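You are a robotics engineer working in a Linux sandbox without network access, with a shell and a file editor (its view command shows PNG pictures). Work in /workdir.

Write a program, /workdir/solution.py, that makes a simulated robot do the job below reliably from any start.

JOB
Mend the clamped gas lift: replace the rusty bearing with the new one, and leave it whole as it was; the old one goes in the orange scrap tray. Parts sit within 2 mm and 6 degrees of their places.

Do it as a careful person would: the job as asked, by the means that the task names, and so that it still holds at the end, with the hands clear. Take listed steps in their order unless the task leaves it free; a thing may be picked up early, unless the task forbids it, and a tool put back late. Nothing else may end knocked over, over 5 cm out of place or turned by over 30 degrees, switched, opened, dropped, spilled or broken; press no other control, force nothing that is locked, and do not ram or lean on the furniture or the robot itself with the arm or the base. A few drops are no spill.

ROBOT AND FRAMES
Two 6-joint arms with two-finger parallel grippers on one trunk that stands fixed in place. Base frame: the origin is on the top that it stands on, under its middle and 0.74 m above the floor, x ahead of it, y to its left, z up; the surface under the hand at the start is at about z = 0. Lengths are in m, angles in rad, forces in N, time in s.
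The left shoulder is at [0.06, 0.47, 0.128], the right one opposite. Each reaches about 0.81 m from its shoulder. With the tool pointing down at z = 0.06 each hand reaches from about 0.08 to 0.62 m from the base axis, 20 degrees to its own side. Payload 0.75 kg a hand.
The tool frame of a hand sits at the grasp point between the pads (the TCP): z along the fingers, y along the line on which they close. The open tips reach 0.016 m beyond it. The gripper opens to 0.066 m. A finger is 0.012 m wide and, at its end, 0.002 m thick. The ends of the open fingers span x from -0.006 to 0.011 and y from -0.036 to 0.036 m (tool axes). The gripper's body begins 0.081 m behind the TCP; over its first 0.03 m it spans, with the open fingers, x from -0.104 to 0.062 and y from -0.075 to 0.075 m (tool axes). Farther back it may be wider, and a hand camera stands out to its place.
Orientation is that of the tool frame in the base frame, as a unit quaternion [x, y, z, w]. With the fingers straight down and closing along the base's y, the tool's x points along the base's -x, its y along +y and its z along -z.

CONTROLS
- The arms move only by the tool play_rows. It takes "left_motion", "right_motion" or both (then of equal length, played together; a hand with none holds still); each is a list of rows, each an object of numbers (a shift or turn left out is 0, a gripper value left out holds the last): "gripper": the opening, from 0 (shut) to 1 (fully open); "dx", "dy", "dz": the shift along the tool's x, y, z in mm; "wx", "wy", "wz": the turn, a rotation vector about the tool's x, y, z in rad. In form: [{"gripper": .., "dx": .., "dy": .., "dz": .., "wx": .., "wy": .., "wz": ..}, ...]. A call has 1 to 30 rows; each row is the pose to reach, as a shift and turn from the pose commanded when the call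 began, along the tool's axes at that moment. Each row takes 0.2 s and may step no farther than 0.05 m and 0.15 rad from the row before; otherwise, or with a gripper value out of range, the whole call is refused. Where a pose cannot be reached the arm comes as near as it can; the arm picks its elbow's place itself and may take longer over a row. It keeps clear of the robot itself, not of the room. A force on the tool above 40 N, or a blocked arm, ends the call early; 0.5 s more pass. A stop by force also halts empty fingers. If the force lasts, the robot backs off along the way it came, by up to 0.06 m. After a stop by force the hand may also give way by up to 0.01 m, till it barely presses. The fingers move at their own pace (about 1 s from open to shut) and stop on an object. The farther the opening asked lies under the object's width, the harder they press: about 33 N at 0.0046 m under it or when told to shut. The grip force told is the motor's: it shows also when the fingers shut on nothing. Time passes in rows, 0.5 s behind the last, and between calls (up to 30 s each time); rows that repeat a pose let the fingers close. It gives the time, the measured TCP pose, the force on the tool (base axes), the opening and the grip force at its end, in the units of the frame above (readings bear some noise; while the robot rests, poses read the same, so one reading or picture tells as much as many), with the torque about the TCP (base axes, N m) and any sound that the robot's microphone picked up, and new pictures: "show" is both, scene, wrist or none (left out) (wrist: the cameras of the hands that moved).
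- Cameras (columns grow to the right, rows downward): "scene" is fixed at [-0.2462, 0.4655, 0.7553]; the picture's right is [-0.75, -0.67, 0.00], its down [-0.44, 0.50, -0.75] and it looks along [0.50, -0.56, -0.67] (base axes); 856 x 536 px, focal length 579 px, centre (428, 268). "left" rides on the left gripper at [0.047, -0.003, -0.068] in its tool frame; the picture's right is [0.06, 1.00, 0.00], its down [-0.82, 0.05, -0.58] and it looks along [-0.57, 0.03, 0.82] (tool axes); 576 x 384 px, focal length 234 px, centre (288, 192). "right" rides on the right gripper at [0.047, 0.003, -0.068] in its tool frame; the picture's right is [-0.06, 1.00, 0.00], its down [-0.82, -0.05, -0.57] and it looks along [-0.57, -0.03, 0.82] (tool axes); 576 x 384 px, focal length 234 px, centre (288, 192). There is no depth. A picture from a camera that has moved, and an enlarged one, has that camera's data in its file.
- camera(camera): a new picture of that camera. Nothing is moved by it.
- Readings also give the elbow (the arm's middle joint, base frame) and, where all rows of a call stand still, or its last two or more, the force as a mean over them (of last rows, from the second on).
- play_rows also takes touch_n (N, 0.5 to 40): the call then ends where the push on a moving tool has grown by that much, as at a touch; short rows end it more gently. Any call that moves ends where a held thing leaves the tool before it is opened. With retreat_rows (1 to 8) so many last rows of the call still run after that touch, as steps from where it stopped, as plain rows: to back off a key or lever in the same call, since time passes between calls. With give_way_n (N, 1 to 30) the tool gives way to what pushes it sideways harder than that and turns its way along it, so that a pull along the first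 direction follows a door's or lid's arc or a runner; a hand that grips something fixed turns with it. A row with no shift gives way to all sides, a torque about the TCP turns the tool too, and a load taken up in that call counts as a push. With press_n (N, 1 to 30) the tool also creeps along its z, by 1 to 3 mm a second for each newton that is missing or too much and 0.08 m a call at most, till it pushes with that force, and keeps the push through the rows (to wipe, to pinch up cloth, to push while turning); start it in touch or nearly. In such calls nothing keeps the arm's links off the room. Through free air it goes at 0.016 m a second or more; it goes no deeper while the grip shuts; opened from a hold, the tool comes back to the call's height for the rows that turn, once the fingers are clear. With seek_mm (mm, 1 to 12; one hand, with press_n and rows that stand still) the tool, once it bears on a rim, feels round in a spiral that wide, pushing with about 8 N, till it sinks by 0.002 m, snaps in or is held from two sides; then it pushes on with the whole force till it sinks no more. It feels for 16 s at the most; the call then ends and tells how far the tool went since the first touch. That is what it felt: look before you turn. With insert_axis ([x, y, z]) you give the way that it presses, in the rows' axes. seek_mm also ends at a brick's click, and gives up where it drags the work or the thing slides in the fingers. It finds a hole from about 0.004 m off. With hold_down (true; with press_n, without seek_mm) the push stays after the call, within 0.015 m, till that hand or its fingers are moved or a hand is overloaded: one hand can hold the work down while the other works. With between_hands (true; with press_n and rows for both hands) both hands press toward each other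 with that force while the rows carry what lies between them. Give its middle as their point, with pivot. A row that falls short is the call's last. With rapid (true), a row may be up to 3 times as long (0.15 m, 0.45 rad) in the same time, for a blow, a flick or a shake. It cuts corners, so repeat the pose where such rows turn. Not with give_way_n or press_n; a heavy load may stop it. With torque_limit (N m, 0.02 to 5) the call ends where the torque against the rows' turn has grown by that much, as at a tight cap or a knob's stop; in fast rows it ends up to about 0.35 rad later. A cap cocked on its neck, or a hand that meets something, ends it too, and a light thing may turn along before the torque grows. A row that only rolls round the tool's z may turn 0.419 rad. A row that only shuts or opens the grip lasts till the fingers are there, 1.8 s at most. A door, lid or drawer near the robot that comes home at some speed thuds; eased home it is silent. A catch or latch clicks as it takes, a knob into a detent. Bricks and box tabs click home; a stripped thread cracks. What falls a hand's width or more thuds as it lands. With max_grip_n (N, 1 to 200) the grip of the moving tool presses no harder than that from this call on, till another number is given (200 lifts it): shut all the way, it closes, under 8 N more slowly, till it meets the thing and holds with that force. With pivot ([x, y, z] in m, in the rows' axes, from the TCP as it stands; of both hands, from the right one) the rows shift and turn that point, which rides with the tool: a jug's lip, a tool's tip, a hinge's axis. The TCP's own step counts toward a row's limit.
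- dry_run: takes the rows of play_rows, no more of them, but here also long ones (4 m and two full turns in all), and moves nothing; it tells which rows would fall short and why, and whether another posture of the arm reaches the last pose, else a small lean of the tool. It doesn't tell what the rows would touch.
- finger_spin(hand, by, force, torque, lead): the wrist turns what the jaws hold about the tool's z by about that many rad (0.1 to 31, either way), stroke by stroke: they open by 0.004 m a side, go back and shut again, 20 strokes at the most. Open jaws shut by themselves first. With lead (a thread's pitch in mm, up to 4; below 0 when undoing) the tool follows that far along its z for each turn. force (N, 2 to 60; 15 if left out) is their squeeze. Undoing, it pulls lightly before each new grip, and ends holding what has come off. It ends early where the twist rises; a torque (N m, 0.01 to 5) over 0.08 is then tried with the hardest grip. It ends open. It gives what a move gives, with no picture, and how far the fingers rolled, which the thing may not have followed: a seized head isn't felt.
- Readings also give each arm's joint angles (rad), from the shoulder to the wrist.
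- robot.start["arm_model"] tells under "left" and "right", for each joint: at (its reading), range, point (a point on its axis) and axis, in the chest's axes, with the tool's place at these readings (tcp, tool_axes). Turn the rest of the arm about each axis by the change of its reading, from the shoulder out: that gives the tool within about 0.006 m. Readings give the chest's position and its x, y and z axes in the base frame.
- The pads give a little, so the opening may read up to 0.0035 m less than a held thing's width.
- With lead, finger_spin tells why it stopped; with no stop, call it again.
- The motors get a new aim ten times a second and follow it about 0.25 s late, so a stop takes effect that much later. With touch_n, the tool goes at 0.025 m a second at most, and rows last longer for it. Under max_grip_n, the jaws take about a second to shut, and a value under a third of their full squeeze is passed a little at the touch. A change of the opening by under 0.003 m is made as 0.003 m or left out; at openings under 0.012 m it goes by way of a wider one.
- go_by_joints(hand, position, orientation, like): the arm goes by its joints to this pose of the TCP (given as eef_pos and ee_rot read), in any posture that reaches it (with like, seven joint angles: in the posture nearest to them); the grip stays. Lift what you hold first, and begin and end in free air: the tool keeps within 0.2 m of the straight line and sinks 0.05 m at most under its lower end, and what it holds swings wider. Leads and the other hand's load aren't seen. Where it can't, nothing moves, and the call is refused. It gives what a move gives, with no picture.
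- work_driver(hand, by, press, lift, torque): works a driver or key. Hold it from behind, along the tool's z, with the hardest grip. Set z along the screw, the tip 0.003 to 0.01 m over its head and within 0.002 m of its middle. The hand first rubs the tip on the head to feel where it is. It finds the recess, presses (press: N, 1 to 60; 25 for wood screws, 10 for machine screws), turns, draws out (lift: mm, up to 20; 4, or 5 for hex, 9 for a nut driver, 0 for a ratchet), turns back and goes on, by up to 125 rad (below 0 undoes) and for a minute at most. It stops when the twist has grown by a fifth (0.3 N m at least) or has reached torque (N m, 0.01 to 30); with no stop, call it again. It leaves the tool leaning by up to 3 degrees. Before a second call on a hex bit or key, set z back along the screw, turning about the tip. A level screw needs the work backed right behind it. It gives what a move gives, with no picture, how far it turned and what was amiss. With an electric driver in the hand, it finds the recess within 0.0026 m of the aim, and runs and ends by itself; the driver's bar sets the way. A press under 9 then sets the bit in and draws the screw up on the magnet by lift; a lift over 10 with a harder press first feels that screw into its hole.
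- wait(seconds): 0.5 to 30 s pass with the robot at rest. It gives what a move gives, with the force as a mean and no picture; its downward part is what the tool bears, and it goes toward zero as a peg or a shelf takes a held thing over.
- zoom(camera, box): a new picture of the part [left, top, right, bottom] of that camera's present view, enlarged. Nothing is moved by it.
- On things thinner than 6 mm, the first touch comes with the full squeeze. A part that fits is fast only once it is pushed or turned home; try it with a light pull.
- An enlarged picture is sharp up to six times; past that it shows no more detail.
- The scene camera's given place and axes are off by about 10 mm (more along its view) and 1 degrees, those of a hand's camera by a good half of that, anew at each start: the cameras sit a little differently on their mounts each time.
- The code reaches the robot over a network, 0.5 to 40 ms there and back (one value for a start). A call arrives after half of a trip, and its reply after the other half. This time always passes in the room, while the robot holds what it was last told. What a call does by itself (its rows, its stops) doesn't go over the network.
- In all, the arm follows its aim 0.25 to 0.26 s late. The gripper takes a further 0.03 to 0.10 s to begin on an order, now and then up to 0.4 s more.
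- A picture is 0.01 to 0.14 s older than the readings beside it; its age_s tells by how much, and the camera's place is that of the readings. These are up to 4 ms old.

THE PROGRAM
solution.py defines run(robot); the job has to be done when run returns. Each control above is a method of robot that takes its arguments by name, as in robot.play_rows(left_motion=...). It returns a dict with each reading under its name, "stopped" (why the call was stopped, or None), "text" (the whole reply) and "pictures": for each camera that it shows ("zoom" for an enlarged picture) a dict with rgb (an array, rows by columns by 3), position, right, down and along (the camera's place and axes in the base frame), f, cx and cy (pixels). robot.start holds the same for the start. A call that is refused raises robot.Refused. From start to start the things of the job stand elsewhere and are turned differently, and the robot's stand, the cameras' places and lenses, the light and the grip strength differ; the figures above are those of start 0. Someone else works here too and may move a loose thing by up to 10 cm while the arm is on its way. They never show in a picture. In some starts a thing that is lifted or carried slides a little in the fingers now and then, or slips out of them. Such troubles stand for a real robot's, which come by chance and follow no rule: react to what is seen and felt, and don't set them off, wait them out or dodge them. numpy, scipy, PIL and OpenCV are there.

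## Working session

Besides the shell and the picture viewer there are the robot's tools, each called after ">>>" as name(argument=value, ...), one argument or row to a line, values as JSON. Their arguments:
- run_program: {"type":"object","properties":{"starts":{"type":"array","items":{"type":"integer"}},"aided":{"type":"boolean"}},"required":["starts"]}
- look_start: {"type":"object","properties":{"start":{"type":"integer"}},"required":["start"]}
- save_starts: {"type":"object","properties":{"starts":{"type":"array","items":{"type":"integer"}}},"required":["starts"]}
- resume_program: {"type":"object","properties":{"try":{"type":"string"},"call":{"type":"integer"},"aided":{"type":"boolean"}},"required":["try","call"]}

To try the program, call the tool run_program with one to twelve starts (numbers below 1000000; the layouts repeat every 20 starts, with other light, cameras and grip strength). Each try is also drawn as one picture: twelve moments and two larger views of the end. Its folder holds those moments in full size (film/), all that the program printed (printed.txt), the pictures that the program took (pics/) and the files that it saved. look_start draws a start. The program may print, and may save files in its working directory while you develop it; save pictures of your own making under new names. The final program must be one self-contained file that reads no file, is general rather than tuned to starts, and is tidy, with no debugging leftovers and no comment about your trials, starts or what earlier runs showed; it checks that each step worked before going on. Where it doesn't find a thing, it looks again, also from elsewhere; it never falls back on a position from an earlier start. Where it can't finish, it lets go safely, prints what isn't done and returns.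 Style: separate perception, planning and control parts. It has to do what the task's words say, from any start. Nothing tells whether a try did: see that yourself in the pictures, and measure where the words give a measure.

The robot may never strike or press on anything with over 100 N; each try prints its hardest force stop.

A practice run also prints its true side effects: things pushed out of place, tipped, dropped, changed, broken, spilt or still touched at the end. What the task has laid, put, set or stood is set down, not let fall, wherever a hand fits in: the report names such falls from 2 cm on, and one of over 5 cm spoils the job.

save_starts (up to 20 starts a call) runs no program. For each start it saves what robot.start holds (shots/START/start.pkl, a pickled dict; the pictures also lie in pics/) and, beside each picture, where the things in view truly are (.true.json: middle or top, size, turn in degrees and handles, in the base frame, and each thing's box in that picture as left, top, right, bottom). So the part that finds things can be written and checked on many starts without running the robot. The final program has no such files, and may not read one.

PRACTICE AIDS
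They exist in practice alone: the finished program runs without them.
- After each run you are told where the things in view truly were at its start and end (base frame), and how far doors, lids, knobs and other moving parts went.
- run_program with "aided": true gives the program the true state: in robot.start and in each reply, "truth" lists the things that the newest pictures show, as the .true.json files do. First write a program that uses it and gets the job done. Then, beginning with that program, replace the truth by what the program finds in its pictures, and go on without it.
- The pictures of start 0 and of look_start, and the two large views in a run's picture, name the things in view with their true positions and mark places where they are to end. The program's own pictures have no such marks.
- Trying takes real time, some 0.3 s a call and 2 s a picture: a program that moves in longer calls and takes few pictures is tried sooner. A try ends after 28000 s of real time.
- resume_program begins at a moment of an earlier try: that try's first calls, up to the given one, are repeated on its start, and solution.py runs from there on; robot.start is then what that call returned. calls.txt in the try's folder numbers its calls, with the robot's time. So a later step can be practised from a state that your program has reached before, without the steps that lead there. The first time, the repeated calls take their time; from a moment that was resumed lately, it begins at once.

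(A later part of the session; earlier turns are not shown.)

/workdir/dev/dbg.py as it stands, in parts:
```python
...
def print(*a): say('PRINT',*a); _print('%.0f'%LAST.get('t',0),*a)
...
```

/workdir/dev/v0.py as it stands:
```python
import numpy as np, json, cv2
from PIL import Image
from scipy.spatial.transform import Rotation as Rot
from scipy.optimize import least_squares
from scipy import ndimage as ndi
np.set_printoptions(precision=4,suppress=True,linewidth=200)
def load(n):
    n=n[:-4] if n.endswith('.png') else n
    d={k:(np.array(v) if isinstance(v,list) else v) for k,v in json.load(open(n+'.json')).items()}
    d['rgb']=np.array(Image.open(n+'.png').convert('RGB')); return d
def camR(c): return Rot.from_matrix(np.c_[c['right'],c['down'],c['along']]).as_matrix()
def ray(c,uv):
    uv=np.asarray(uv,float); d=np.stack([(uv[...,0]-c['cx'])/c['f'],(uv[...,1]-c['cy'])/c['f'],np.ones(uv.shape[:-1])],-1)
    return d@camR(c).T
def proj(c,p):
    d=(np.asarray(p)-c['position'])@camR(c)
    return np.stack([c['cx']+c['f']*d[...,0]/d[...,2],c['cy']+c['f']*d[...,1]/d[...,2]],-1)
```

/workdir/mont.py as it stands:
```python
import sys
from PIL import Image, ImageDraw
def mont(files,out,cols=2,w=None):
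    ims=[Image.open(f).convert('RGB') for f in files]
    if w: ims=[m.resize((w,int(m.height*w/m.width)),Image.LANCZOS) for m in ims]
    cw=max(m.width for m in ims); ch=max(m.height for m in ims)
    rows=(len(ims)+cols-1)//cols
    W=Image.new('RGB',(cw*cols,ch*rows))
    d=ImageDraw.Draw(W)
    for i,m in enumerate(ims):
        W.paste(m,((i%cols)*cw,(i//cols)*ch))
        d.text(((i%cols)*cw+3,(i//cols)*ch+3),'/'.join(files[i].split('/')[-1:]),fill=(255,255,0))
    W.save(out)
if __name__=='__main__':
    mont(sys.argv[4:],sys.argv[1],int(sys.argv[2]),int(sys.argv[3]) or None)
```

```bash
cd /workdir && cat src/50*.py; cat dev/dbg.py dev/off.py dev/t3.py dev/ed.py dev/lg.sh dev/e12.py
```

```text
# ---------------------------------------------------------------------------------------------------------
# The job
# ---------------------------------------------------------------------------------------------------------

COVERS = (CAP, BRASS, TUBE, RING, STEEL)  # what has to come off the rod before the bearing, from the top
ATTEMPTS = 8


class Job:
    def __init__(self, robot):
        self.robot = robot
        self.right, self.left = Arm(robot, "right"), Arm(robot, "left")
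        self.busy = self.left
        self.tips, self.levels = {}, {}  # the rod's tip and the table's height, as each arm has them
        self.stack = {part: part.seat for part in COVERS + (RUSTY,)}  # what is on the rod, and how far over its tip
        self.loose = {}    # the tops of the parts that are off the rod
        self.shunned = []  # the axes with which a hand has failed to pick up the present part
        self.board = self.tray = self.table = None
        self.leaflet = np.zeros((0, 3))

    def call(self, arm):
        """Sends the other arm out of an arm's way."""
        if self.busy is not arm:
            self.busy.travel(*self.busy.chain.lookout(0))
            self.busy = arm

    def other(self, arm):
        return self.left if arm is self.right else self.right

    def at_rod(self, arm, tip=None):
        """The axes with which a hand works at the rod."""
        return arm.chain.stance(self.tips[arm] if tip is None else tip, FAR_PITCH if arm is self.left else PITCH)

    # Finding the fixed things

    def overviews(self, arm):
        """Wide views: from the scene camera, then from a hand on its way round its shoulder."""
        yield View(self.robot.start["pictures"]["scene"])
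        yield View(self.robot.camera(camera="scene")["pictures"]["scene"])
        for azimuth in (0.7, 1.1, 0.3):
            arm.travel(*arm.chain.lookout(azimuth))
            yield arm.look()

    def spot(self, arm, find, name):
        for view in self.overviews(arm):
            sighting = find(view)
            if sighting:
                return sighting
        raise Failure(f"the {name} can't be found")

    def wake(self, arm):
        """Turns a hand into its working posture at its own side, and calibrates its camera."""
        self.call(arm)
        point, axes = arm.chain.lookout(0, LEAFLET_HEIGHT + 0.07)
        arm.swing_to(point, axes)
        for z in (0.12, 0.18, 0.08):
            arm.move(at_height(point, z), axes, opening=FULL_OPENING)
            if arm.calibrate():
                return
        raise Failure(f"the {arm.side} camera doesn't show the fingers")

    def level_on_board(self, axes):
        """Levels the right hand, just over the board, against the board's face."""
        arm = self.right
        yaw = turn_of(self.board.axes)[2]
        for _ in range(3):
            arm.move(self.board.place + 0.08 * UP, axes, opening=FULL_OPENING)
            board = find_rectangle(arm.look(), self.board.place, BOARD_SIZE, 0.025, yaw + np.radians(range(-8, 9, 2)))
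            if board.share < 0.7:
                return False
            self.board = board._replace(place=arm.level(board.axes[:, 2], board.place))
            self.levels[arm] = self.board.place[2] - BOARD_HEIGHT
            if board.axes[2, 2] > np.cos(np.radians(1)):
                return True
        return False

    def measure_board(self):
        arm = self.right
        self.board = self.spot(arm, find_board, "peg board")
        for _ in range(3):
            arm.travel(self.board.place, arm.chain.stance(self.board.place))
            self.board = find_board(arm.look(), self.board.place, 0.2) or self.board
            axes = self.stance(arm, self.board.place + 0.08 * UP, FULL_OPENING)
            arm.travel(self.board.place, axes)
            if self.level_on_board(axes):
                return
        raise Failure("the peg board can't be measured")

    def measure_lift(self, arm, tip):
        """Finds the rod's tip under the cap, near tip, and levels the hand against the lift."""
        axes = self.at_rod(arm, tip)
        back = -0.05 * ahead(axes)
        arm.travel(tip + back, axes, FULL_OPENING)
        for _ in range(6):
            patch = find_patch(arm.look(tip, 0.07), CAP.paint, tip + CAP.seat * UP, 0.07, np.pi * CAP.radius ** 2)
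            if patch:
                tip = at_height(patch.place, tip[2])
            if patch and apart(tip, arm.point) < 8 * MM:
                top = find_round(arm.look(tip, 0.02), tip + CAP.seat * UP, CAP.rims, CAP.paint, 5 * MM, 15 * MM)
                foot = tip - (ROD_HEIGHT - PLATE_HEIGHT) * UP
                plate = find_rectangle(arm.look(foot, 0.11), foot, PLATE_SIZE, 0.035, np.radians(range(0, 180, 3)))
                if top.share > 0.6 and plate.share > 0.3:
                    up = unit(top.place - plate.place)
                    tip = self.tips[arm] = arm.level(up, top.place) - CAP.seat * UP
                    self.levels.setdefault(arm, tip[2] - ROD_HEIGHT)
                    if up[2] > np.cos(np.radians(1)):
                        return
            arm.move(at_height(tip + (0 if patch else 2 * back), CRUISE + 0.01), axes)
        raise Failure(f"the {arm.side} hand can't measure the lift")

    def look_around(self, arm, azimuths):
        views = []
        for azimuth in azimuths:
            arm.travel(*arm.chain.lookout(azimuth))
            views.append(arm.look())
        return views

    def survey(self):
        right, left = self.right, self.left
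        self.wake(left)
        self.measure_lift(left, self.spot(left, find_lift, "lift").place)
        views = [left.look()] + self.look_around(left, (1.1, 0.5))
        self.wake(right)
        self.tips[right] = self.tips[left]
        self.measure_board()
        self.loose[NEW] = self.board.place + NEW.height * UP
        views += self.look_around(right, (-0.2, 0.4, 1.2))
        self.measure_lift(right, self.tips[right])
        self.table, self.leaflet = map_table(views + [right.look()])

    # Choosing places and stances

    def obstacles(self, but=None):
        """What stands on the table, as upright cylinders: x, y, radius and top."""
        tip, level = self.tips[self.right], self.levels.get(self.right, 0)
        rows = [TRUNK, (*tip[:2], 0.03 if TUBE in self.stack else 0.016, level + ROD_HEIGHT + CAP.seat),
                (*tip[:2], 0.045, level + 0.045), (*tip[:2], np.hypot(*PLATE_SIZE) / 2, level + PLATE_HEIGHT)]
        rows += [(*peg[:2], radius * MM, self.board.place[2] + top * MM) for radius, top in ((7, 12), (3, 20))
                 for peg in self.board.place + PEGS @ self.board.axes.T]
        rows += [(*top[:2], part.radius, top[2]) for part, top in self.loose.items() if part is not but]
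        rows += [(*point[:2], 0.01, point[2]) for point in self.leaflet]
        if self.tray:
            rim = Outline.rectangle(TRAY_SIZE, 0).placed(self.tray.place, self.tray.axes).points[::2]
            rows += [(*point[:2], 2 * MM, self.levels[self.left] + TRAY_HEIGHT) for point in rim]
        return np.array(rows)

    def berths(self, part, arms):
        """The spots where a part can wait within reach of some arms, the best first.

        The tube waits beside the lift, the small parts in the open before the right shoulder."""
        wish = self.tips[self.right] - [0.1, 0.04, 0]
        if part is not TUBE and self.left not in arms:
            wish = self.right.chain.shoulder + [0.38, 0, 0]
        return rank_berths([arm.chain for arm in arms], *self.table, wish, self.obstacles(part), part)

    def stance(self, arm, point, opening, part=None, normal=UP):
        """The axes with which a hand best works at a point."""
        for axes in rank_stances(arm.chain, point, opening, self.obstacles(part), self.shunned, normal):
            if arm.can_reach(point, axes):
                return axes
        raise Mishap("no hand fits there")

    # Finding the parts

    def sight(self, arm, part, guess, search, depth, turns=UPRIGHT):
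        """A part's top near guess, or None."""
        view = arm.look(guess, part.radius + search + 3 * MM)
        seen = find_round(view, guess, part.rims, part.paint, search, depth, turns)
        return seen if shows_part(view, part, seen) else None

    def hover(self, arm, part, top, axes, turns=UPRIGHT):
        """Brings the open fingers just over a part's top, and sights it from there."""
        arm.settle(top + 0.015 * UP, axes, 2 * MM, 3 * MM, 0.025, part.opening)
        seen = self.sight(arm, part, top, 8 * MM, 10 * MM, turns)
        if seen is None:
            raise Mishap("it isn't where it should be")
        return seen

    def note_on_rod(self, arm, part, seen):
        """Notes how high a part is on the rod: in its seat, unless it is clearly seen elsewhere."""
        height = seen.place[2] - self.tips[arm][2]
        self.stack[part] = part.seat if abs(height - part.seat) < part.doubt else height

    def look_on_rod(self, arm, part):
        """Notes whether a part is on the rod, and how high."""
        tip, axes = self.tips[arm], self.at_rod(arm)
        arm.travel(tip, axes, part.opening)
        arm.move(tip + (part.mouth + 0.015) * UP, axes)
        seen = self.sight(arm, part, tip + (part.seat + part.mouth) / 2 * UP, 8 * MM,
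                          (part.mouth - part.seat) / 2 + 2 * MM)
        self.stack.pop(part, None)
        if seen:
            self.note_on_rod(arm, part, seen)
            self.loose.pop(part, None)

    def locate(self, arm, part, near, within):
        """A loose part within some distance of near, as the hand sees it from where it is; or None."""
        for guess in spot_part(arm.look(near, within + part.radius), part, near, within):
            seen = self.sight(arm, part, guess, 5 * MM, 25 * MM, UPRIGHT if part in (CAP, TUBE) else LEANING)
            if seen and seen.place[2] > self.levels[arm] + part.height - 0.012:
                return seen
        return None

    def search(self, arm, part):
        """Finds a part that is off the rod: where it was last, else round about."""
        last = self.loose[part]
        for shift, swing in ((0, 0), (-0.1, 0), (0.05, 0.3), (0.05, -0.3)):
            distance, azimuth = arm.chain.polar(last, arm.axes)[:2]
            arm.travel(*arm.chain.pose(max(distance + shift, TUCK - 0.03), azimuth + swing, CRUISE,
                                       arm.chain.inward * LEAST_SWING), FULL_OPENING)
            seen = self.locate(arm, part, last, 0.25)
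            if seen:
                self.loose[part] = seen.place
                return seen
        raise Failure(f"the {part.name} can't be found")

    def check_grip(self, arm):
        """Where the held part's top is from the pads' corners, in the tool frame."""
        part = arm.load
        seen = self.sight(arm, part, arm.point + part.hold * UP, 9 * MM, 5 * MM)
        if seen is None:
            raise Mishap("it doesn't sit squarely in the fingers")
        return arm.axes.T @ (seen.place - arm.point)

    # Handling the parts

    def grasp(self, arm, part, top, axes, squeeze, flush):
        """Takes hold of a part from above; flush says that the pads feel their way down to what it lies on."""
        goal = top - part.hold * UP - MM * ahead(axes)
        if arm.sink(goal - (0.012 if flush else -2 * MM) * UP, axes, max(3.5 * MM, part.hold / 4)):
            arm.settle(goal, axes, step=5 * MM)
        elif arm.point[2] > goal[2] + 7 * MM:
            raise Mishap("something is in the way")
        else:
            goal[2] = arm.point[2]
            arm.settle(goal + 2.5 * MM * UP, axes, height=1.5 * MM)
            arm.move(goal - 2.5 * MM * UP, axes, 2 * MM)
        arm.grip(part, squeeze)
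        if not -6 * MM < arm.opening - 2 * part.radius < (4 * MM if part is TUBE else MM):
            arm.release(part.opening)
            raise Mishap("the fingers missed it")
        return goal

    def take_off(self, arm, part):
        """Draws a part off the rod."""
        tip, axes = self.tips[arm], self.at_rod(arm)
        arm.travel(tip, axes)
        seen = self.hover(arm, part, tip + self.stack[part] * UP, axes)
        if part is CAP and len(self.loose) == 1 and RUSTY in self.stack:
            tip = self.tips[arm] = seen.place - CAP.seat * UP
        self.note_on_rod(arm, part, seen)
        top = at_height(seen.place, (seen.place[2] + 2 * (tip[2] + self.stack[part])) / 3)
        goal = self.grasp(arm, part, top, axes, max(part.squeeze, 12), part is BRASS and self.seated(part))
        del self.stack[part]
        arm.move(at_height(goal, tip[2] + part.hang + 0.012), axes, 8 * MM if part is TUBE else 4 * MM)
        self.check_grip(arm)

    def pick_up(self, arm, part):
        """Picks up a part that lies loose; tells whether it lay flat."""
        found = self.search(arm, part)
        flat = tilt_of(found) < np.radians(12)
        axes = self.stance(arm, found.place - part.hold * UP, part.opening, part, UP if flat else found.axes[:, 2])
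        arm.travel(found.place, axes)
        arm.move(found.place + 0.06 * UP, axes)
        seen = self.locate(arm, part, found.place, 0.035)
        if seen is None or abs(tilt_of(seen) - tilt_of(found)) > np.radians(15):
            raise Mishap("it isn't where it should be")
        seen = self.hover(arm, part, seen.place, axes, UPRIGHT if flat else LEANING)
        self.shunned.append(axes)
        goal = self.grasp(arm, part, seen.place, axes, part.squeeze, part.hang == 0)
        del self.loose[part]
        arm.move(goal + 0.025 * UP, axes, 5 * MM)
        self.shunned.clear()
        return flat

    def set_down(self, arm, spot, axes):
        """Lowers the held part until the surface near spot bears it, and lets go."""
        part = arm.load
        goal = spot + part.hang * UP
        arm.settle(goal + 0.015 * UP, axes, 3 * MM, 2 * MM, 0.025)
        if arm.sink(goal - 0.025 * UP, axes, 3.5 * MM):
            raise Mishap("nothing bears it there")
        top = self.loose[part] = arm.point + (part.height - part.hang) * UP
        arm.release(part.opening)
        arm.move(top + 0.03 * UP, axes, 0.01)
        seen = self.sight(arm, part, top, 10 * MM, 10 * MM)
        if seen:
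            self.loose[part] = seen.place

    def lay_aside(self, arm, *others):
        """Sets the held part down on the table, within reach of other arms too."""
        part = arm.load
        for spot in islice(self.berths(part, (arm,) + others), 40):
            spot, axes = at_height(spot, self.levels[arm]), arm.chain.stance(spot)
            if arm.can_reach(spot + part.hang * UP, axes):
                arm.travel(spot, axes)
                return self.set_down(arm, spot, axes)
        raise Failure(f"there is no free spot for the {part.name}")

    def fetch(self, arm, part):
        """Takes a part from wherever it is; one that leans is first laid flat."""
        self.call(arm)
        if part in self.stack:
            self.take_off(arm, part)
        elif not self.pick_up(arm, part):
            self.lay_aside(arm)
            self.pick_up(arm, part)

    def thread(self, arm):
        """Lowers the held part over the rod, down to its seat."""
        part, tip, axes = arm.load, self.tips[arm], self.at_rod(arm)
        arm.travel(tip, axes)
        held = axes @ self.check_grip(arm)
        arm.settle(tip + (part.height + 8 * MM) * UP - held, axes, 1.5 * MM, 3 * MM)
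        if part is TUBE and not arm.sink(tip + (part.mouth + 8 * MM) * UP - held, axes, 15 * MM, 8 * MM):
            raise Mishap("it doesn't go over the cylinder")
        for shift in np.array([(0, 0, 0), (0, 0, 0), (0, 1, 0), (0, -1, 0), (1, 0, 0), (-1, 0, 0)]) * MM:
            aim = tip + shift - axes @ self.check_grip(arm)
            arm.settle(aim + (part.mouth + 3 * MM) * UP, axes, 0.5 * MM, 1.8 * MM, 3 * MM)
            arm.sink(aim + (part.mouth - 8 * MM - part.sag) * UP, axes, 3.7 * MM, 5.5 * MM)
            if arm.point[2] < aim[2] + part.mouth - 2.5 * MM:
                break
        else:
            raise Mishap("it doesn't go on the rod")
        if part is CAP:
            arm.sink(aim + (part.seat - 0.028) * UP, axes, 5 * MM, 0.03, PRESS_FORCE)
            arm.move(aim + part.seat * UP, axes, 5 * MM)
        else:
            arm.sink(aim + (part.seat - 3 * MM) * UP, axes, 7 * MM, 7 * MM)
        self.stack[part] = part.seat
        arm.release(part.opening)

    def find_tray(self, arm):
        """Brings the hand over the middle of the tray; gives its axes there."""
        self.tray = self.tray or self.spot(arm, find_tray, "scrap tray")
        distance, azimuth = arm.chain.polar(self.tray.place, arm.axes)[:2]
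        arm.travel(*arm.chain.pose(max(distance - 0.1, TUCK), azimuth, CRUISE, arm.chain.inward * LEAST_SWING))
        self.tray = find_tray(arm.look(), self.tray.place, 0.25, 0.06) or self.spot(arm, find_tray, "scrap tray")
        axes = self.stance(arm, at_height(self.tray.place, self.levels[arm] + TRAY_FLOOR), RUSTY.opening, RUSTY)
        arm.travel(self.tray.place, axes)
        for _ in range(3):
            arm.move(at_height(self.tray.place, self.levels[arm] + 0.075), axes)
            tray = find_tray(arm.look(), self.tray.place, 0.2, 0.06)
            if tray is None or apart(tray.place, arm.point) > 0.04:
                break
            self.tray = tray
            if apart(tray.place, arm.point) < 8 * MM:
                return axes
        raise Mishap("the tray isn't where it was")

    # The steps

    def remove(self, part):
        self.fetch(self.right, part)
        self.lay_aside(self.right)

    def scrap(self, part):
        arm = self.left
        self.fetch(arm, part)
        axes = self.find_tray(arm)
        self.set_down(arm, at_height(self.tray.place, self.levels[arm] + TRAY_FLOOR), axes)
        arm.move(at_height(self.tray.place, self.levels[arm] + 0.075), axes)
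        tray, seen = find_tray(arm.look(), self.tray.place, 0.2, 0.06), self.locate(arm, part, self.loose[part], 0.04)
        if not (tray and seen and apart(tray.place, seen.place) < min(TRAY_SIZE) / 2):
            raise Mishap("it isn't in the tray")

    def seated(self, part):
        return self.stack.get(part) == part.seat

    def mount(self, part):
        arm = self.right
        if not self.seated(part):
            self.fetch(arm, part)
            self.thread(arm)
            self.note_on_rod(arm, part, self.hover(arm, part, self.tips[arm] + part.seat * UP, self.at_rod(arm)))
        if not self.seated(part):
            raise Mishap("it doesn't sit in its place")

    def recover(self, part):
        """After a mishap, gets the hand free and empty, and notes what has become of the part."""
        arm = self.busy
        arm.bias = np.zeros(3)
        if arm.load:
            self.lay_aside(arm)
        elif part not in self.loose:
            self.loose[part] = at_height(arm.point, self.levels[arm] + part.height)
            arm.release(part.opening)
            self.look_on_rod(arm, part)

    def persist(self, step, part):
        """Does a step, beginning again after each mishap."""
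        for attempt in range(ATTEMPTS):
            try:
                if attempt:
                    self.recover(part)
                return step(part)
            except Mishap as mishap:
                print(f"A mishap with the {part.name}: {mishap}")
        raise Failure(f"the {part.name} can't be handled")

    def run(self):
        self.survey()
        for part in COVERS:
            self.persist(self.remove, part)
        self.persist(self.scrap, RUSTY)
        for part in (NEW,) + COVERS[::-1]:
            self.persist(self.mount, part)
        self.call(self.left)


def run(robot):
    Job(robot).run()


# ===== debugging hooks =====
import json, time, traceback
from PIL import Image
np.set_printoptions(precision=3,suppress=True,linewidth=200)
N=[0]; LAST={}; DEPTH=[0]; STEP=['']
def mm(v): return (np.asarray(v)*1e3).round(1)
LOG=open('log.txt','w',buffering=1)
_print=print
def say(*a): _print('%6.1f #%d'%(LAST.get('t',0),LAST.get('n',0)),' '*DEPTH[0],*a,file=LOG)
def print(*a): say('PRINT',*a); _print('%.0f'%LAST.get('t',0),*a)
def keep(name,view,point=np.zeros(3)):
    N[0]+=1; n=f'{N[0]:03d}_{name}'
    Image.fromarray(view.rgb.astype('u1')).save(n+'.png',compress_level=1)
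    json.dump(dict(position=view.position.tolist(),right=view.axes[:,0].tolist(),down=view.axes[:,1].tolist(),along=view.axes[:,2].tolist(),f=view.focal,cx=view.middle[0],cy=view.middle[1],point=point.tolist(),gains=view.gains.tolist()),open(n+'.json','w'))
def show(x):
    if isinstance(x,Sighting): return f'<{mm(x.place)} tilt {np.degrees(np.arccos(min(1,x.axes[2,2]))):.1f} sh {x.share:.2f}>'
    if isinstance(x,Part): return x.name
    if isinstance(x,Arm): return x.side
    if isinstance(x,np.ndarray): return str(mm(x)) if x.shape==(3,) else ('az%.0f'%np.degrees(np.arctan2(*ahead(x)[1::-1])) if x.shape==(3,3) else (str(mm(x).tolist()) if x.ndim==2 and x.shape[1]==3 and len(x)<6 else ''))
    if isinstance(x,(bool,np.bool_)) or x is None: return str(x)
    if isinstance(x,float): return '%.3f'%x
    return ''
def trace(owner,name,enter=False,args=True):
    fn=owner[name] if isinstance(owner,dict) else getattr(owner,name)
    def w(*a,**k):
        s=' '.join(filter(None,map(show,a))) if args else ''
        if enter:
            say(name.upper(),s); DEPTH[0]+=1; old=STEP[0]; STEP[0]=name+''.join('_'+x.name.split()[0] for x in a if isinstance(x,Part))
        try: r=fn(*a,**k)
        finally:
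            if enter: DEPTH[0]-=1; STEP[0]=old
        if not enter or r is not None: say(name,'' if enter else s,'->',show(r))
        return r
    if isinstance(owner,dict): owner[name]=w
    else: setattr(owner,name,w)
for n in 'find_round find_rectangle find_patch find_lift shows_part spot_part find_fingers'.split(): trace(globals(),n,args=n=='find_round')
for n in [n for n in vars(Job) if not n.startswith('_') and n not in('obstacles','overviews','sight','stance','run','check_grip','berths','seated','persist','call','other','at_rod','note_on_rod','look_around')]: trace(Job,n,True)
trace(Job,'stance'); trace(Job,'seated'); trace(Job,'check_grip')
_look=Arm.look
def look(s,*a):
    v=_look(s,*a); keep(STEP[0],v,s.point); say(f'pic {N[0]} at',mm(s.point)); return v
Arm.look=look
_settle=Arm.settle
def settle(s,p,*a,**k):
    TRAIL[:]=[mm(p-s.point).tolist()]
    try: _settle(s,p,*a,**k)
    finally: say('settle',len(TRAIL)-1,str(TRAIL).replace(',','').replace("'",''),'bias',mm(s.bias))
TRAIL=[]
_move=Arm.move
def move(s,p,*a,**k):
    _move(s,p,*a,**k); TRAIL.append(mm(p-s.point).tolist()+['F%.0f'%s.push])
Arm.move=move
Arm.settle=settle
_sink=Arm.sink
def sink(s,p,*a,**k):
    TRAIL[:]=[]; r=_sink(s,p,*a,**k); say('sink',r,str(TRAIL).replace(',','').replace("'",''),'off',mm(s.point-p),'at',mm(s.point),'F',LAST.get(s.side+'_ft_force')); return r
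Arm.sink=sink
_grip=Arm.grip
def grip(s,*a,**k):
    _grip(s,*a,**k); say('grip',mm(s.opening),LAST[s.side+'_grip_force'],'at',mm(s.point))
Arm.grip=grip
_level=Arm.level
def level(s,*a):
    b=np.degrees(turn_of(s.lean.skew(s.angles))); r=_level(s,*a); say('level',b,'->',np.degrees(turn_of(s.lean.skew(s.angles)))); return r
Arm.level=level
class Spy:
    def __init__(s,r): s.r=r; s.start=r.start; s.Refused=r.Refused; s.seen={}
    def __getattr__(s,name):
        def call(**k):
            r=getattr(s.r,name)(**k); n=LAST.get('n',0)+1
            LAST.update({a:b for a,b in r.items() if a not in('pictures','truth')}); LAST['n']=n
            odd={a:b for a,b in r.items() if (a=='stopped' and b) or 'sound' in a or 'reach' in a or 'heard' in a}
            if odd and name!='dry_run': say('!!',name,odd)
            for t in r.get('truth',None) or []:
                if 'centre' in t:
                    key=(t['name'],); sig=(*t['centre'],t['tilt']); old=s.seen.setdefault(key,[])
                    if sig not in old[-2:]: old.append(sig); say('      T',t['name'],t['centre'],'tilt',t['tilt'])
            return r
        return call
_run=run
def run(robot):
    try: _run(Spy(robot))
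    except Exception: say(traceback.format_exc()); print('EXC',STEP[0],traceback.format_exc()[-250:])
    print('END cpu',round(time.process_time()))
import glob,time,sys
for f in sorted(glob.glob('/workdir/src/[1-3]*.py')): exec(open(f).read())
from v0 import load
from PIL import Image
np.set_printoptions(precision=2,suppress=True,linewidth=200)
def V(pat):
    f=sorted(glob.glob('/workdir/runs/'+pat+'*.png'))[0]; d=load(f); v=View(d,np.float32(d['gains']) if 'gains' in d else None); v.point=d.get('point'); v.name=f; return v
def rings(v,guess,r0,r1,search=3e-3):
    out=[]; step=.12e-3; grid=level_grid(guess,r1+search+1e-3,step); field=edge_field(v,grid,step); near=apart(grid,guess)<search
    for r in np.arange(r0,r1,step):
        o=Outline.circle(r,160); s=edge_scores(field,o.points,o.normals,step)*near; out.append((r,grid[np.unravel_index(s.argmax(),s.shape)],s.max()))
    for k in range(1,len(out)-1):
        if out[k][2]>max(out[k-1][2],out[k+1][2],.45):
            r,seen,sc=out[k]; p,_,sh=fit_outline(v,Outline.circle(r),seen,np.eye(3),(.25e-3,.2e-3),(1e-3,1e-3,3e-3),1e-6); d=v.position[2]-p[2]
            print('   r/d %.5f r@z %.2f'%(r/d,1e3*r/d*(v.position[2]-guess[2])),(v.position+(p-v.position)*(v.position[2]-guess[2])/d)*1e3,'%.2f %.2f'%(sc,sh))
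from off import *
import re,time
PARTS={p.name.split()[0]:p for p in (CAP,BRASS,TUBE,RING,STEEL,RUSTY,NEW)}
def sh(s): return None if s is None else '%s t%.0f az%.0f sh%.2f'%((s.place*1e3).round(),np.degrees(tilt_of(s.axes)),np.degrees(np.arctan2(s.axes[1,2],s.axes[0,2]))%180,s.share)
def one(run):
    out=[]
    fs=sorted(glob.glob(run+'/*drop_*png'))
    P=open(run+'/printed.txt').read()
    for w,z in zip(fs[::2],fs[1::2]):
        name,tilt=z[:-4].split('_')[-2:]; part=PARTS[name]
        m=re.search(name[:5]+r' moved.*to \[(.*?)\]',P); c=np.array(m.group(1).split(),float)*1e-3
        if c[2]<0 or c[2]>.1: continue
        vw,vz=V(w[14:-4]),V(z[14:-4]); t=time.time()
        cands=spot_part(vw,part,at_height(vw.point,part.height),.25)
        k=[i for i,p in enumerate(cands) if apart(vw.on_level(p,c[2]),c)<(.07 if part is TUBE else .025)]
        s='%s %s %s n%d rank%s'%(run[-7:],name[:5],tilt,len(cands),k[:2])
        if k:
            g=cands[k[0]]
            a=find_part(vz,part,g,5*MM,25*MM,UPRIGHT if part.hollow else LEANING)
            b=find_part(vz,part,vw.on_level(g,2*part.radius),max(6*MM,part.height/2),15*MM,LYING)
            s+=' face %s lying %s %.1fs'%(sh(a),sh(b),time.time()-t)
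            if part.hollow or 5<int(tilt)<175 or a is None or b is not None or a.share<.85 or tilt_of(a.axes)>.17 or k[0]>0: out.append(s)
        else: out.append(s)
    return out
from multiprocessing import Pool
for o in Pool(2).map(one,sorted(glob.glob('/workdir/runs/022*'))): print('\n'.join(o))
def sub(f,a,b,n=1):
    s=open(f).read(); assert s.count(a)>=1,(f,a); open(f,'w').write(s.replace(a,b) if n==0 else s.replace(a,b,n))
def between(f,a,b,new):
    s=open(f).read(); i=s.index(a); j=s.index(b,i) if b else len(s); open(f,'w').write(s[:i]+new+s[j:])
B,S,P,A,J=['/workdir/src/'+n for n in '10_base.py 20_see.py 30_plan.py 40_arm.py 50_job.py'.split()]
D='/workdir/dev/dbg.py'
#!/bin/bash
# lg.sh run t0 t1
awk -v a=$2 -v b=$3 '$1+0>=a && $1+0<=b' /workdir/runs/$1/log.txt | grep -v "shows_part -> True\|T leaflet\|T orange\|T rubber" | sed 's/  */ /g' | cut -c1-${4:-210}


def _run(robot):
    job=Job(robot); job.survey(); arm=job.right
    rng=np.random.default_rng(int(abs(robot.start['left_eef_pos'][0])*1e4)+int(job.tips[arm][0]*1e5))
    names={CAP:'retaining cap',BRASS:'brass washer',TUBE:'outer tube',RING:'cushion ring',STEEL:'thrust washer',RUSTY:'rusty bearing'}
    for part in COVERS+(RUSTY,):
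        job.take_off(arm,part)
        spot=next(job.berths(part,(arm,)))
        height=CRUISE+max(part.hang-0.02,0)
        path=arm.chain.route(arm.chain.polar(arm.point,arm.axes),arm.chain.polar(at_height(spot,height),arm.chain.stance(spot)))
        k=int(rng.uniform(.25,1)*len(path))
        arm.follow(path[:k+1]); at=arm.point
        arm.load=None; arm.play([arm.commanded]*12,part.opening+.01)
        arm.travel(at,arm.axes,FULL_OPENING)
        r=robot.camera(camera='right'); r2=robot.camera(camera='scene')
        T=[t for t in r['truth']+r2['truth'] if t['name']==names[part] and 'centre' in t and not(part is STEEL and abs(t['centre'][2]-.171)<.003)]
        if not T: print(part.name[:5],'at',mm(at),'LOST'); continue
        c=np.array(T[0]['centre']); print(part.name[:5],'moved',mm(c-at)[:2].round(),'to',mm(c),'tilt',T[0]['tilt'])
        STEP[0]='drop_'+part.name.split()[0]+'_%d'%T[0]['tilt']
        d,az=arm.chain.polar(c,arm.axes)[:2]
        try:
            arm.travel(*arm.chain.pose(np.clip(d,.28,.5),az,CRUISE,LEAST_SWING))
            arm.look(); arm.look(c,.08 if part is TUBE else .02)
        except Mishap as m: print(m)
```

```bash
cd /workdir/dev && sed -i 's/^def rings(/def list_rings(/' off.py && time python3 t3.py
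```

```text
_start1 retai 90 n1 rank[0] face [ 253. -241.   50.] t0 az122 sh0.61 lying [ 252. -241.   28.] t90 az134 sh1.00 1.2s
_start1 outer 0 n6 rank[0, 1] face [ 222. -126.  124.] t0 az144 sh1.00 lying None 1.6s
start11 retai 0 n1 rank[0] face [ 338. -355.   13.] t0 az152 sh1.00 lying None 1.1s
start11 outer 90 n6 rank[0, 1] face None lying [   5. -167.   62.] t90 az9 sh0.76 1.6s
start11 thrus 0 n6 rank[0, 5] face [ 227. -219.    9.] t1 az16 sh0.78 lying None 4.4s
start11 rusty 0 n2 rank[1] face [ 388. -472.    3.] t2 az89 sh1.00 lying None 3.1s
start14 retai 90 n2 rank[0] face [197. -98.  47.] t0 az27 sh0.69 lying [197. -98.  19.] t90 az136 sh1.00 1.1s
start14 outer 0 n6 rank[0, 2] face [129. -37. 125.] t0 az105 sh0.99 lying None 1.5s
start15 retai 0 n1 rank[0] face [ 388. -470.    8.] t0 az111 sh1.00 lying None 1.1s
start19 outer 90 n6 rank[0, 2] face None lying [164.  66.  68.] t90 az111 sh0.74 1.8s
start19 rusty 164 n2 rank[0] face [ 222. -216.   15.] t1 az124 sh0.83 lying None 3.4s
_start2 retai 0 n1 rank[0] face [ 345. -596.   15.] t0 az169 sh1.00 lying None 1.2s
_start2 outer 0 n6 rank[0] face [130. -98. 118.] t0 az97 sh1.00 lying None 1.7s
_start2 cushi 0 n0 rank[]
_start2 rusty 0 n2 rank[0] face [ 253. -241.   10.] t1 az121 sh1.00 lying [ 254. -241.   22.] t90 az25 sh0.61 3.1s
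_start3 retai 90 n1 rank[0] face [ 323. -413.   42.] t0 az18 sh0.68 lying [ 321. -413.   21.] t90 az141 sh0.92 0.9s
_start3 cushi 180 n1 rank[0] face [ 405. -493.   10.] t5 az113 sh1.00 lying [ 405. -493.   19.] t90 az71 sh0.62 2.7s
_start3 thrus 0 n6 rank[0, 3] face [ 347. -413.   26.] t17 az52 sh0.99 lying None 3.3s
_start5 retai 180 n3 rank[]
_start5 cushi 0 n1 rank[0] face [ 411. -469.    7.] t5 az99 sh1.00 lying [ 411. -468.   13.] t90 az13 sh0.65 3.2s
_start5 thrus 13 n6 rank[0] face [ 364. -453.   -0.] t14 az51 sh0.98 lying None 3.9s
_start5 rusty 167 n3 rank[1] face [ 362. -445.   13.] t2 az57 sh1.00 lying None 3.1s
_start7 retai 0 n1 rank[0] face [ 307. -298.   16.] t0 az177 sh1.00 lying None 1.0s
_start7 outer 0 n6 rank[0] face [ 131. -150.  121.] t0 az109 sh1.00 lying None 1.5s
_start7 cushi 90 n1 rank[0] face None lying [ 356. -398.   22.] t90 az123 sh1.00 3.2s
_start7 rusty 11 n6 rank[0] face [ 288. -273.   12.] t5 az29 sh0.95 lying [ 288. -273.   22.] t90 az150 sh0.61 3.2s
_start8 retai 0 n2 rank[0] face [ 340. -360.   17.] t0 az149 sh1.00 lying None 1.0s
_start8 outer 90 n6 rank[0, 1] face None lying [100. -82.  64.] t90 az13 sh0.76 1.6s
_start8 cushi 0 n1 rank[0] face [ 414. -470.    6.] t3 az12 sh1.00 lying [ 414. -470.   17.] t90 az21 sh0.62 2.9s
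_start8 thrus 0 n6 rank[0, 3] face [ 464. -468.   25.] t17 az60 sh0.95 lying None 3.1s
_start8 rusty 0 n6 rank[0] face [ 340. -361.   23.] t1 az50 sh1.00 lying [ 342. -361.   34.] t90 az178 sh0.63 3.1s
_start9 retai 180 n2 rank[0] face [ 361. -466.   18.] t180 az90 sh1.00 lying None 1.0s
_start9 brass 0 n1 rank[0] face [ 292. -281.    2.] t6 az52 sh1.00 lying [ 292. -281.   15.] t90 az161 sh0.60 2.8s
_start9 outer 0 n6 rank[0] face [ 151. -134.  124.] t0 az15 sh1.00 lying None 1.6s
_start9 cushi 0 n3 rank[0] face [ 198. -210.    8.] t5 az130 sh1.00 lying [ 198. -210.   15.] t90 az33 sh0.65 2.8s
_start9 thrus 0 n6 rank[0] face [ 350. -380.   20.] t17 az67 sh0.95 lying None 3.8s
_start9 rusty 180 n2 rank[0] face [ 244. -443.    8.] t14 az38 sh0.91 lying None 3.1s
real	1m20.146s
user	2m15.991s
sys	0m0.822s
```

```bash
cd /workdir && ls runs/022_start*/*drop_outer_90* && python3 - <<'E'
import json
for t in json.load(open('shots/0/pics/000_scene.true.json')) if __import__('os').path.exists('shots/0/pics/000_scene.true.json') else []:
    print(t)
E
ls shots/0 shots/0/pics; python3 mont.py m.png 3 576 $(ls runs/022_start*/*drop_outer_90*png)
```

```text
runs/022_start11/037_drop_outer_90.json
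runs/022_start11/037_drop_outer_90.png
runs/022_start11/038_drop_outer_90.json
runs/022_start11/038_drop_outer_90.png
runs/022_start15/037_drop_outer_90.json
runs/022_start15/037_drop_outer_90.png
runs/022_start15/038_drop_outer_90.json
runs/022_start15/038_drop_outer_90.png
runs/022_start19/036_drop_outer_90.json
runs/022_start19/036_drop_outer_90.png
runs/022_start19/037_drop_outer_90.json
runs/022_start19/037_drop_outer_90.png
runs/022_start8/036_drop_outer_90.json
runs/022_start8/036_drop_outer_90.png
runs/022_start8/037_drop_outer_90.json
runs/022_start8/037_drop_outer_90.png
time_s
things
shots/0:
pics
start.pkl

shots/0/pics:
000_left.json
000_left.png
000_left.true.json
000_right.json
000_right.png
000_right.true.json
000_scene.json
000_scene.png
000_scene.true.json
```

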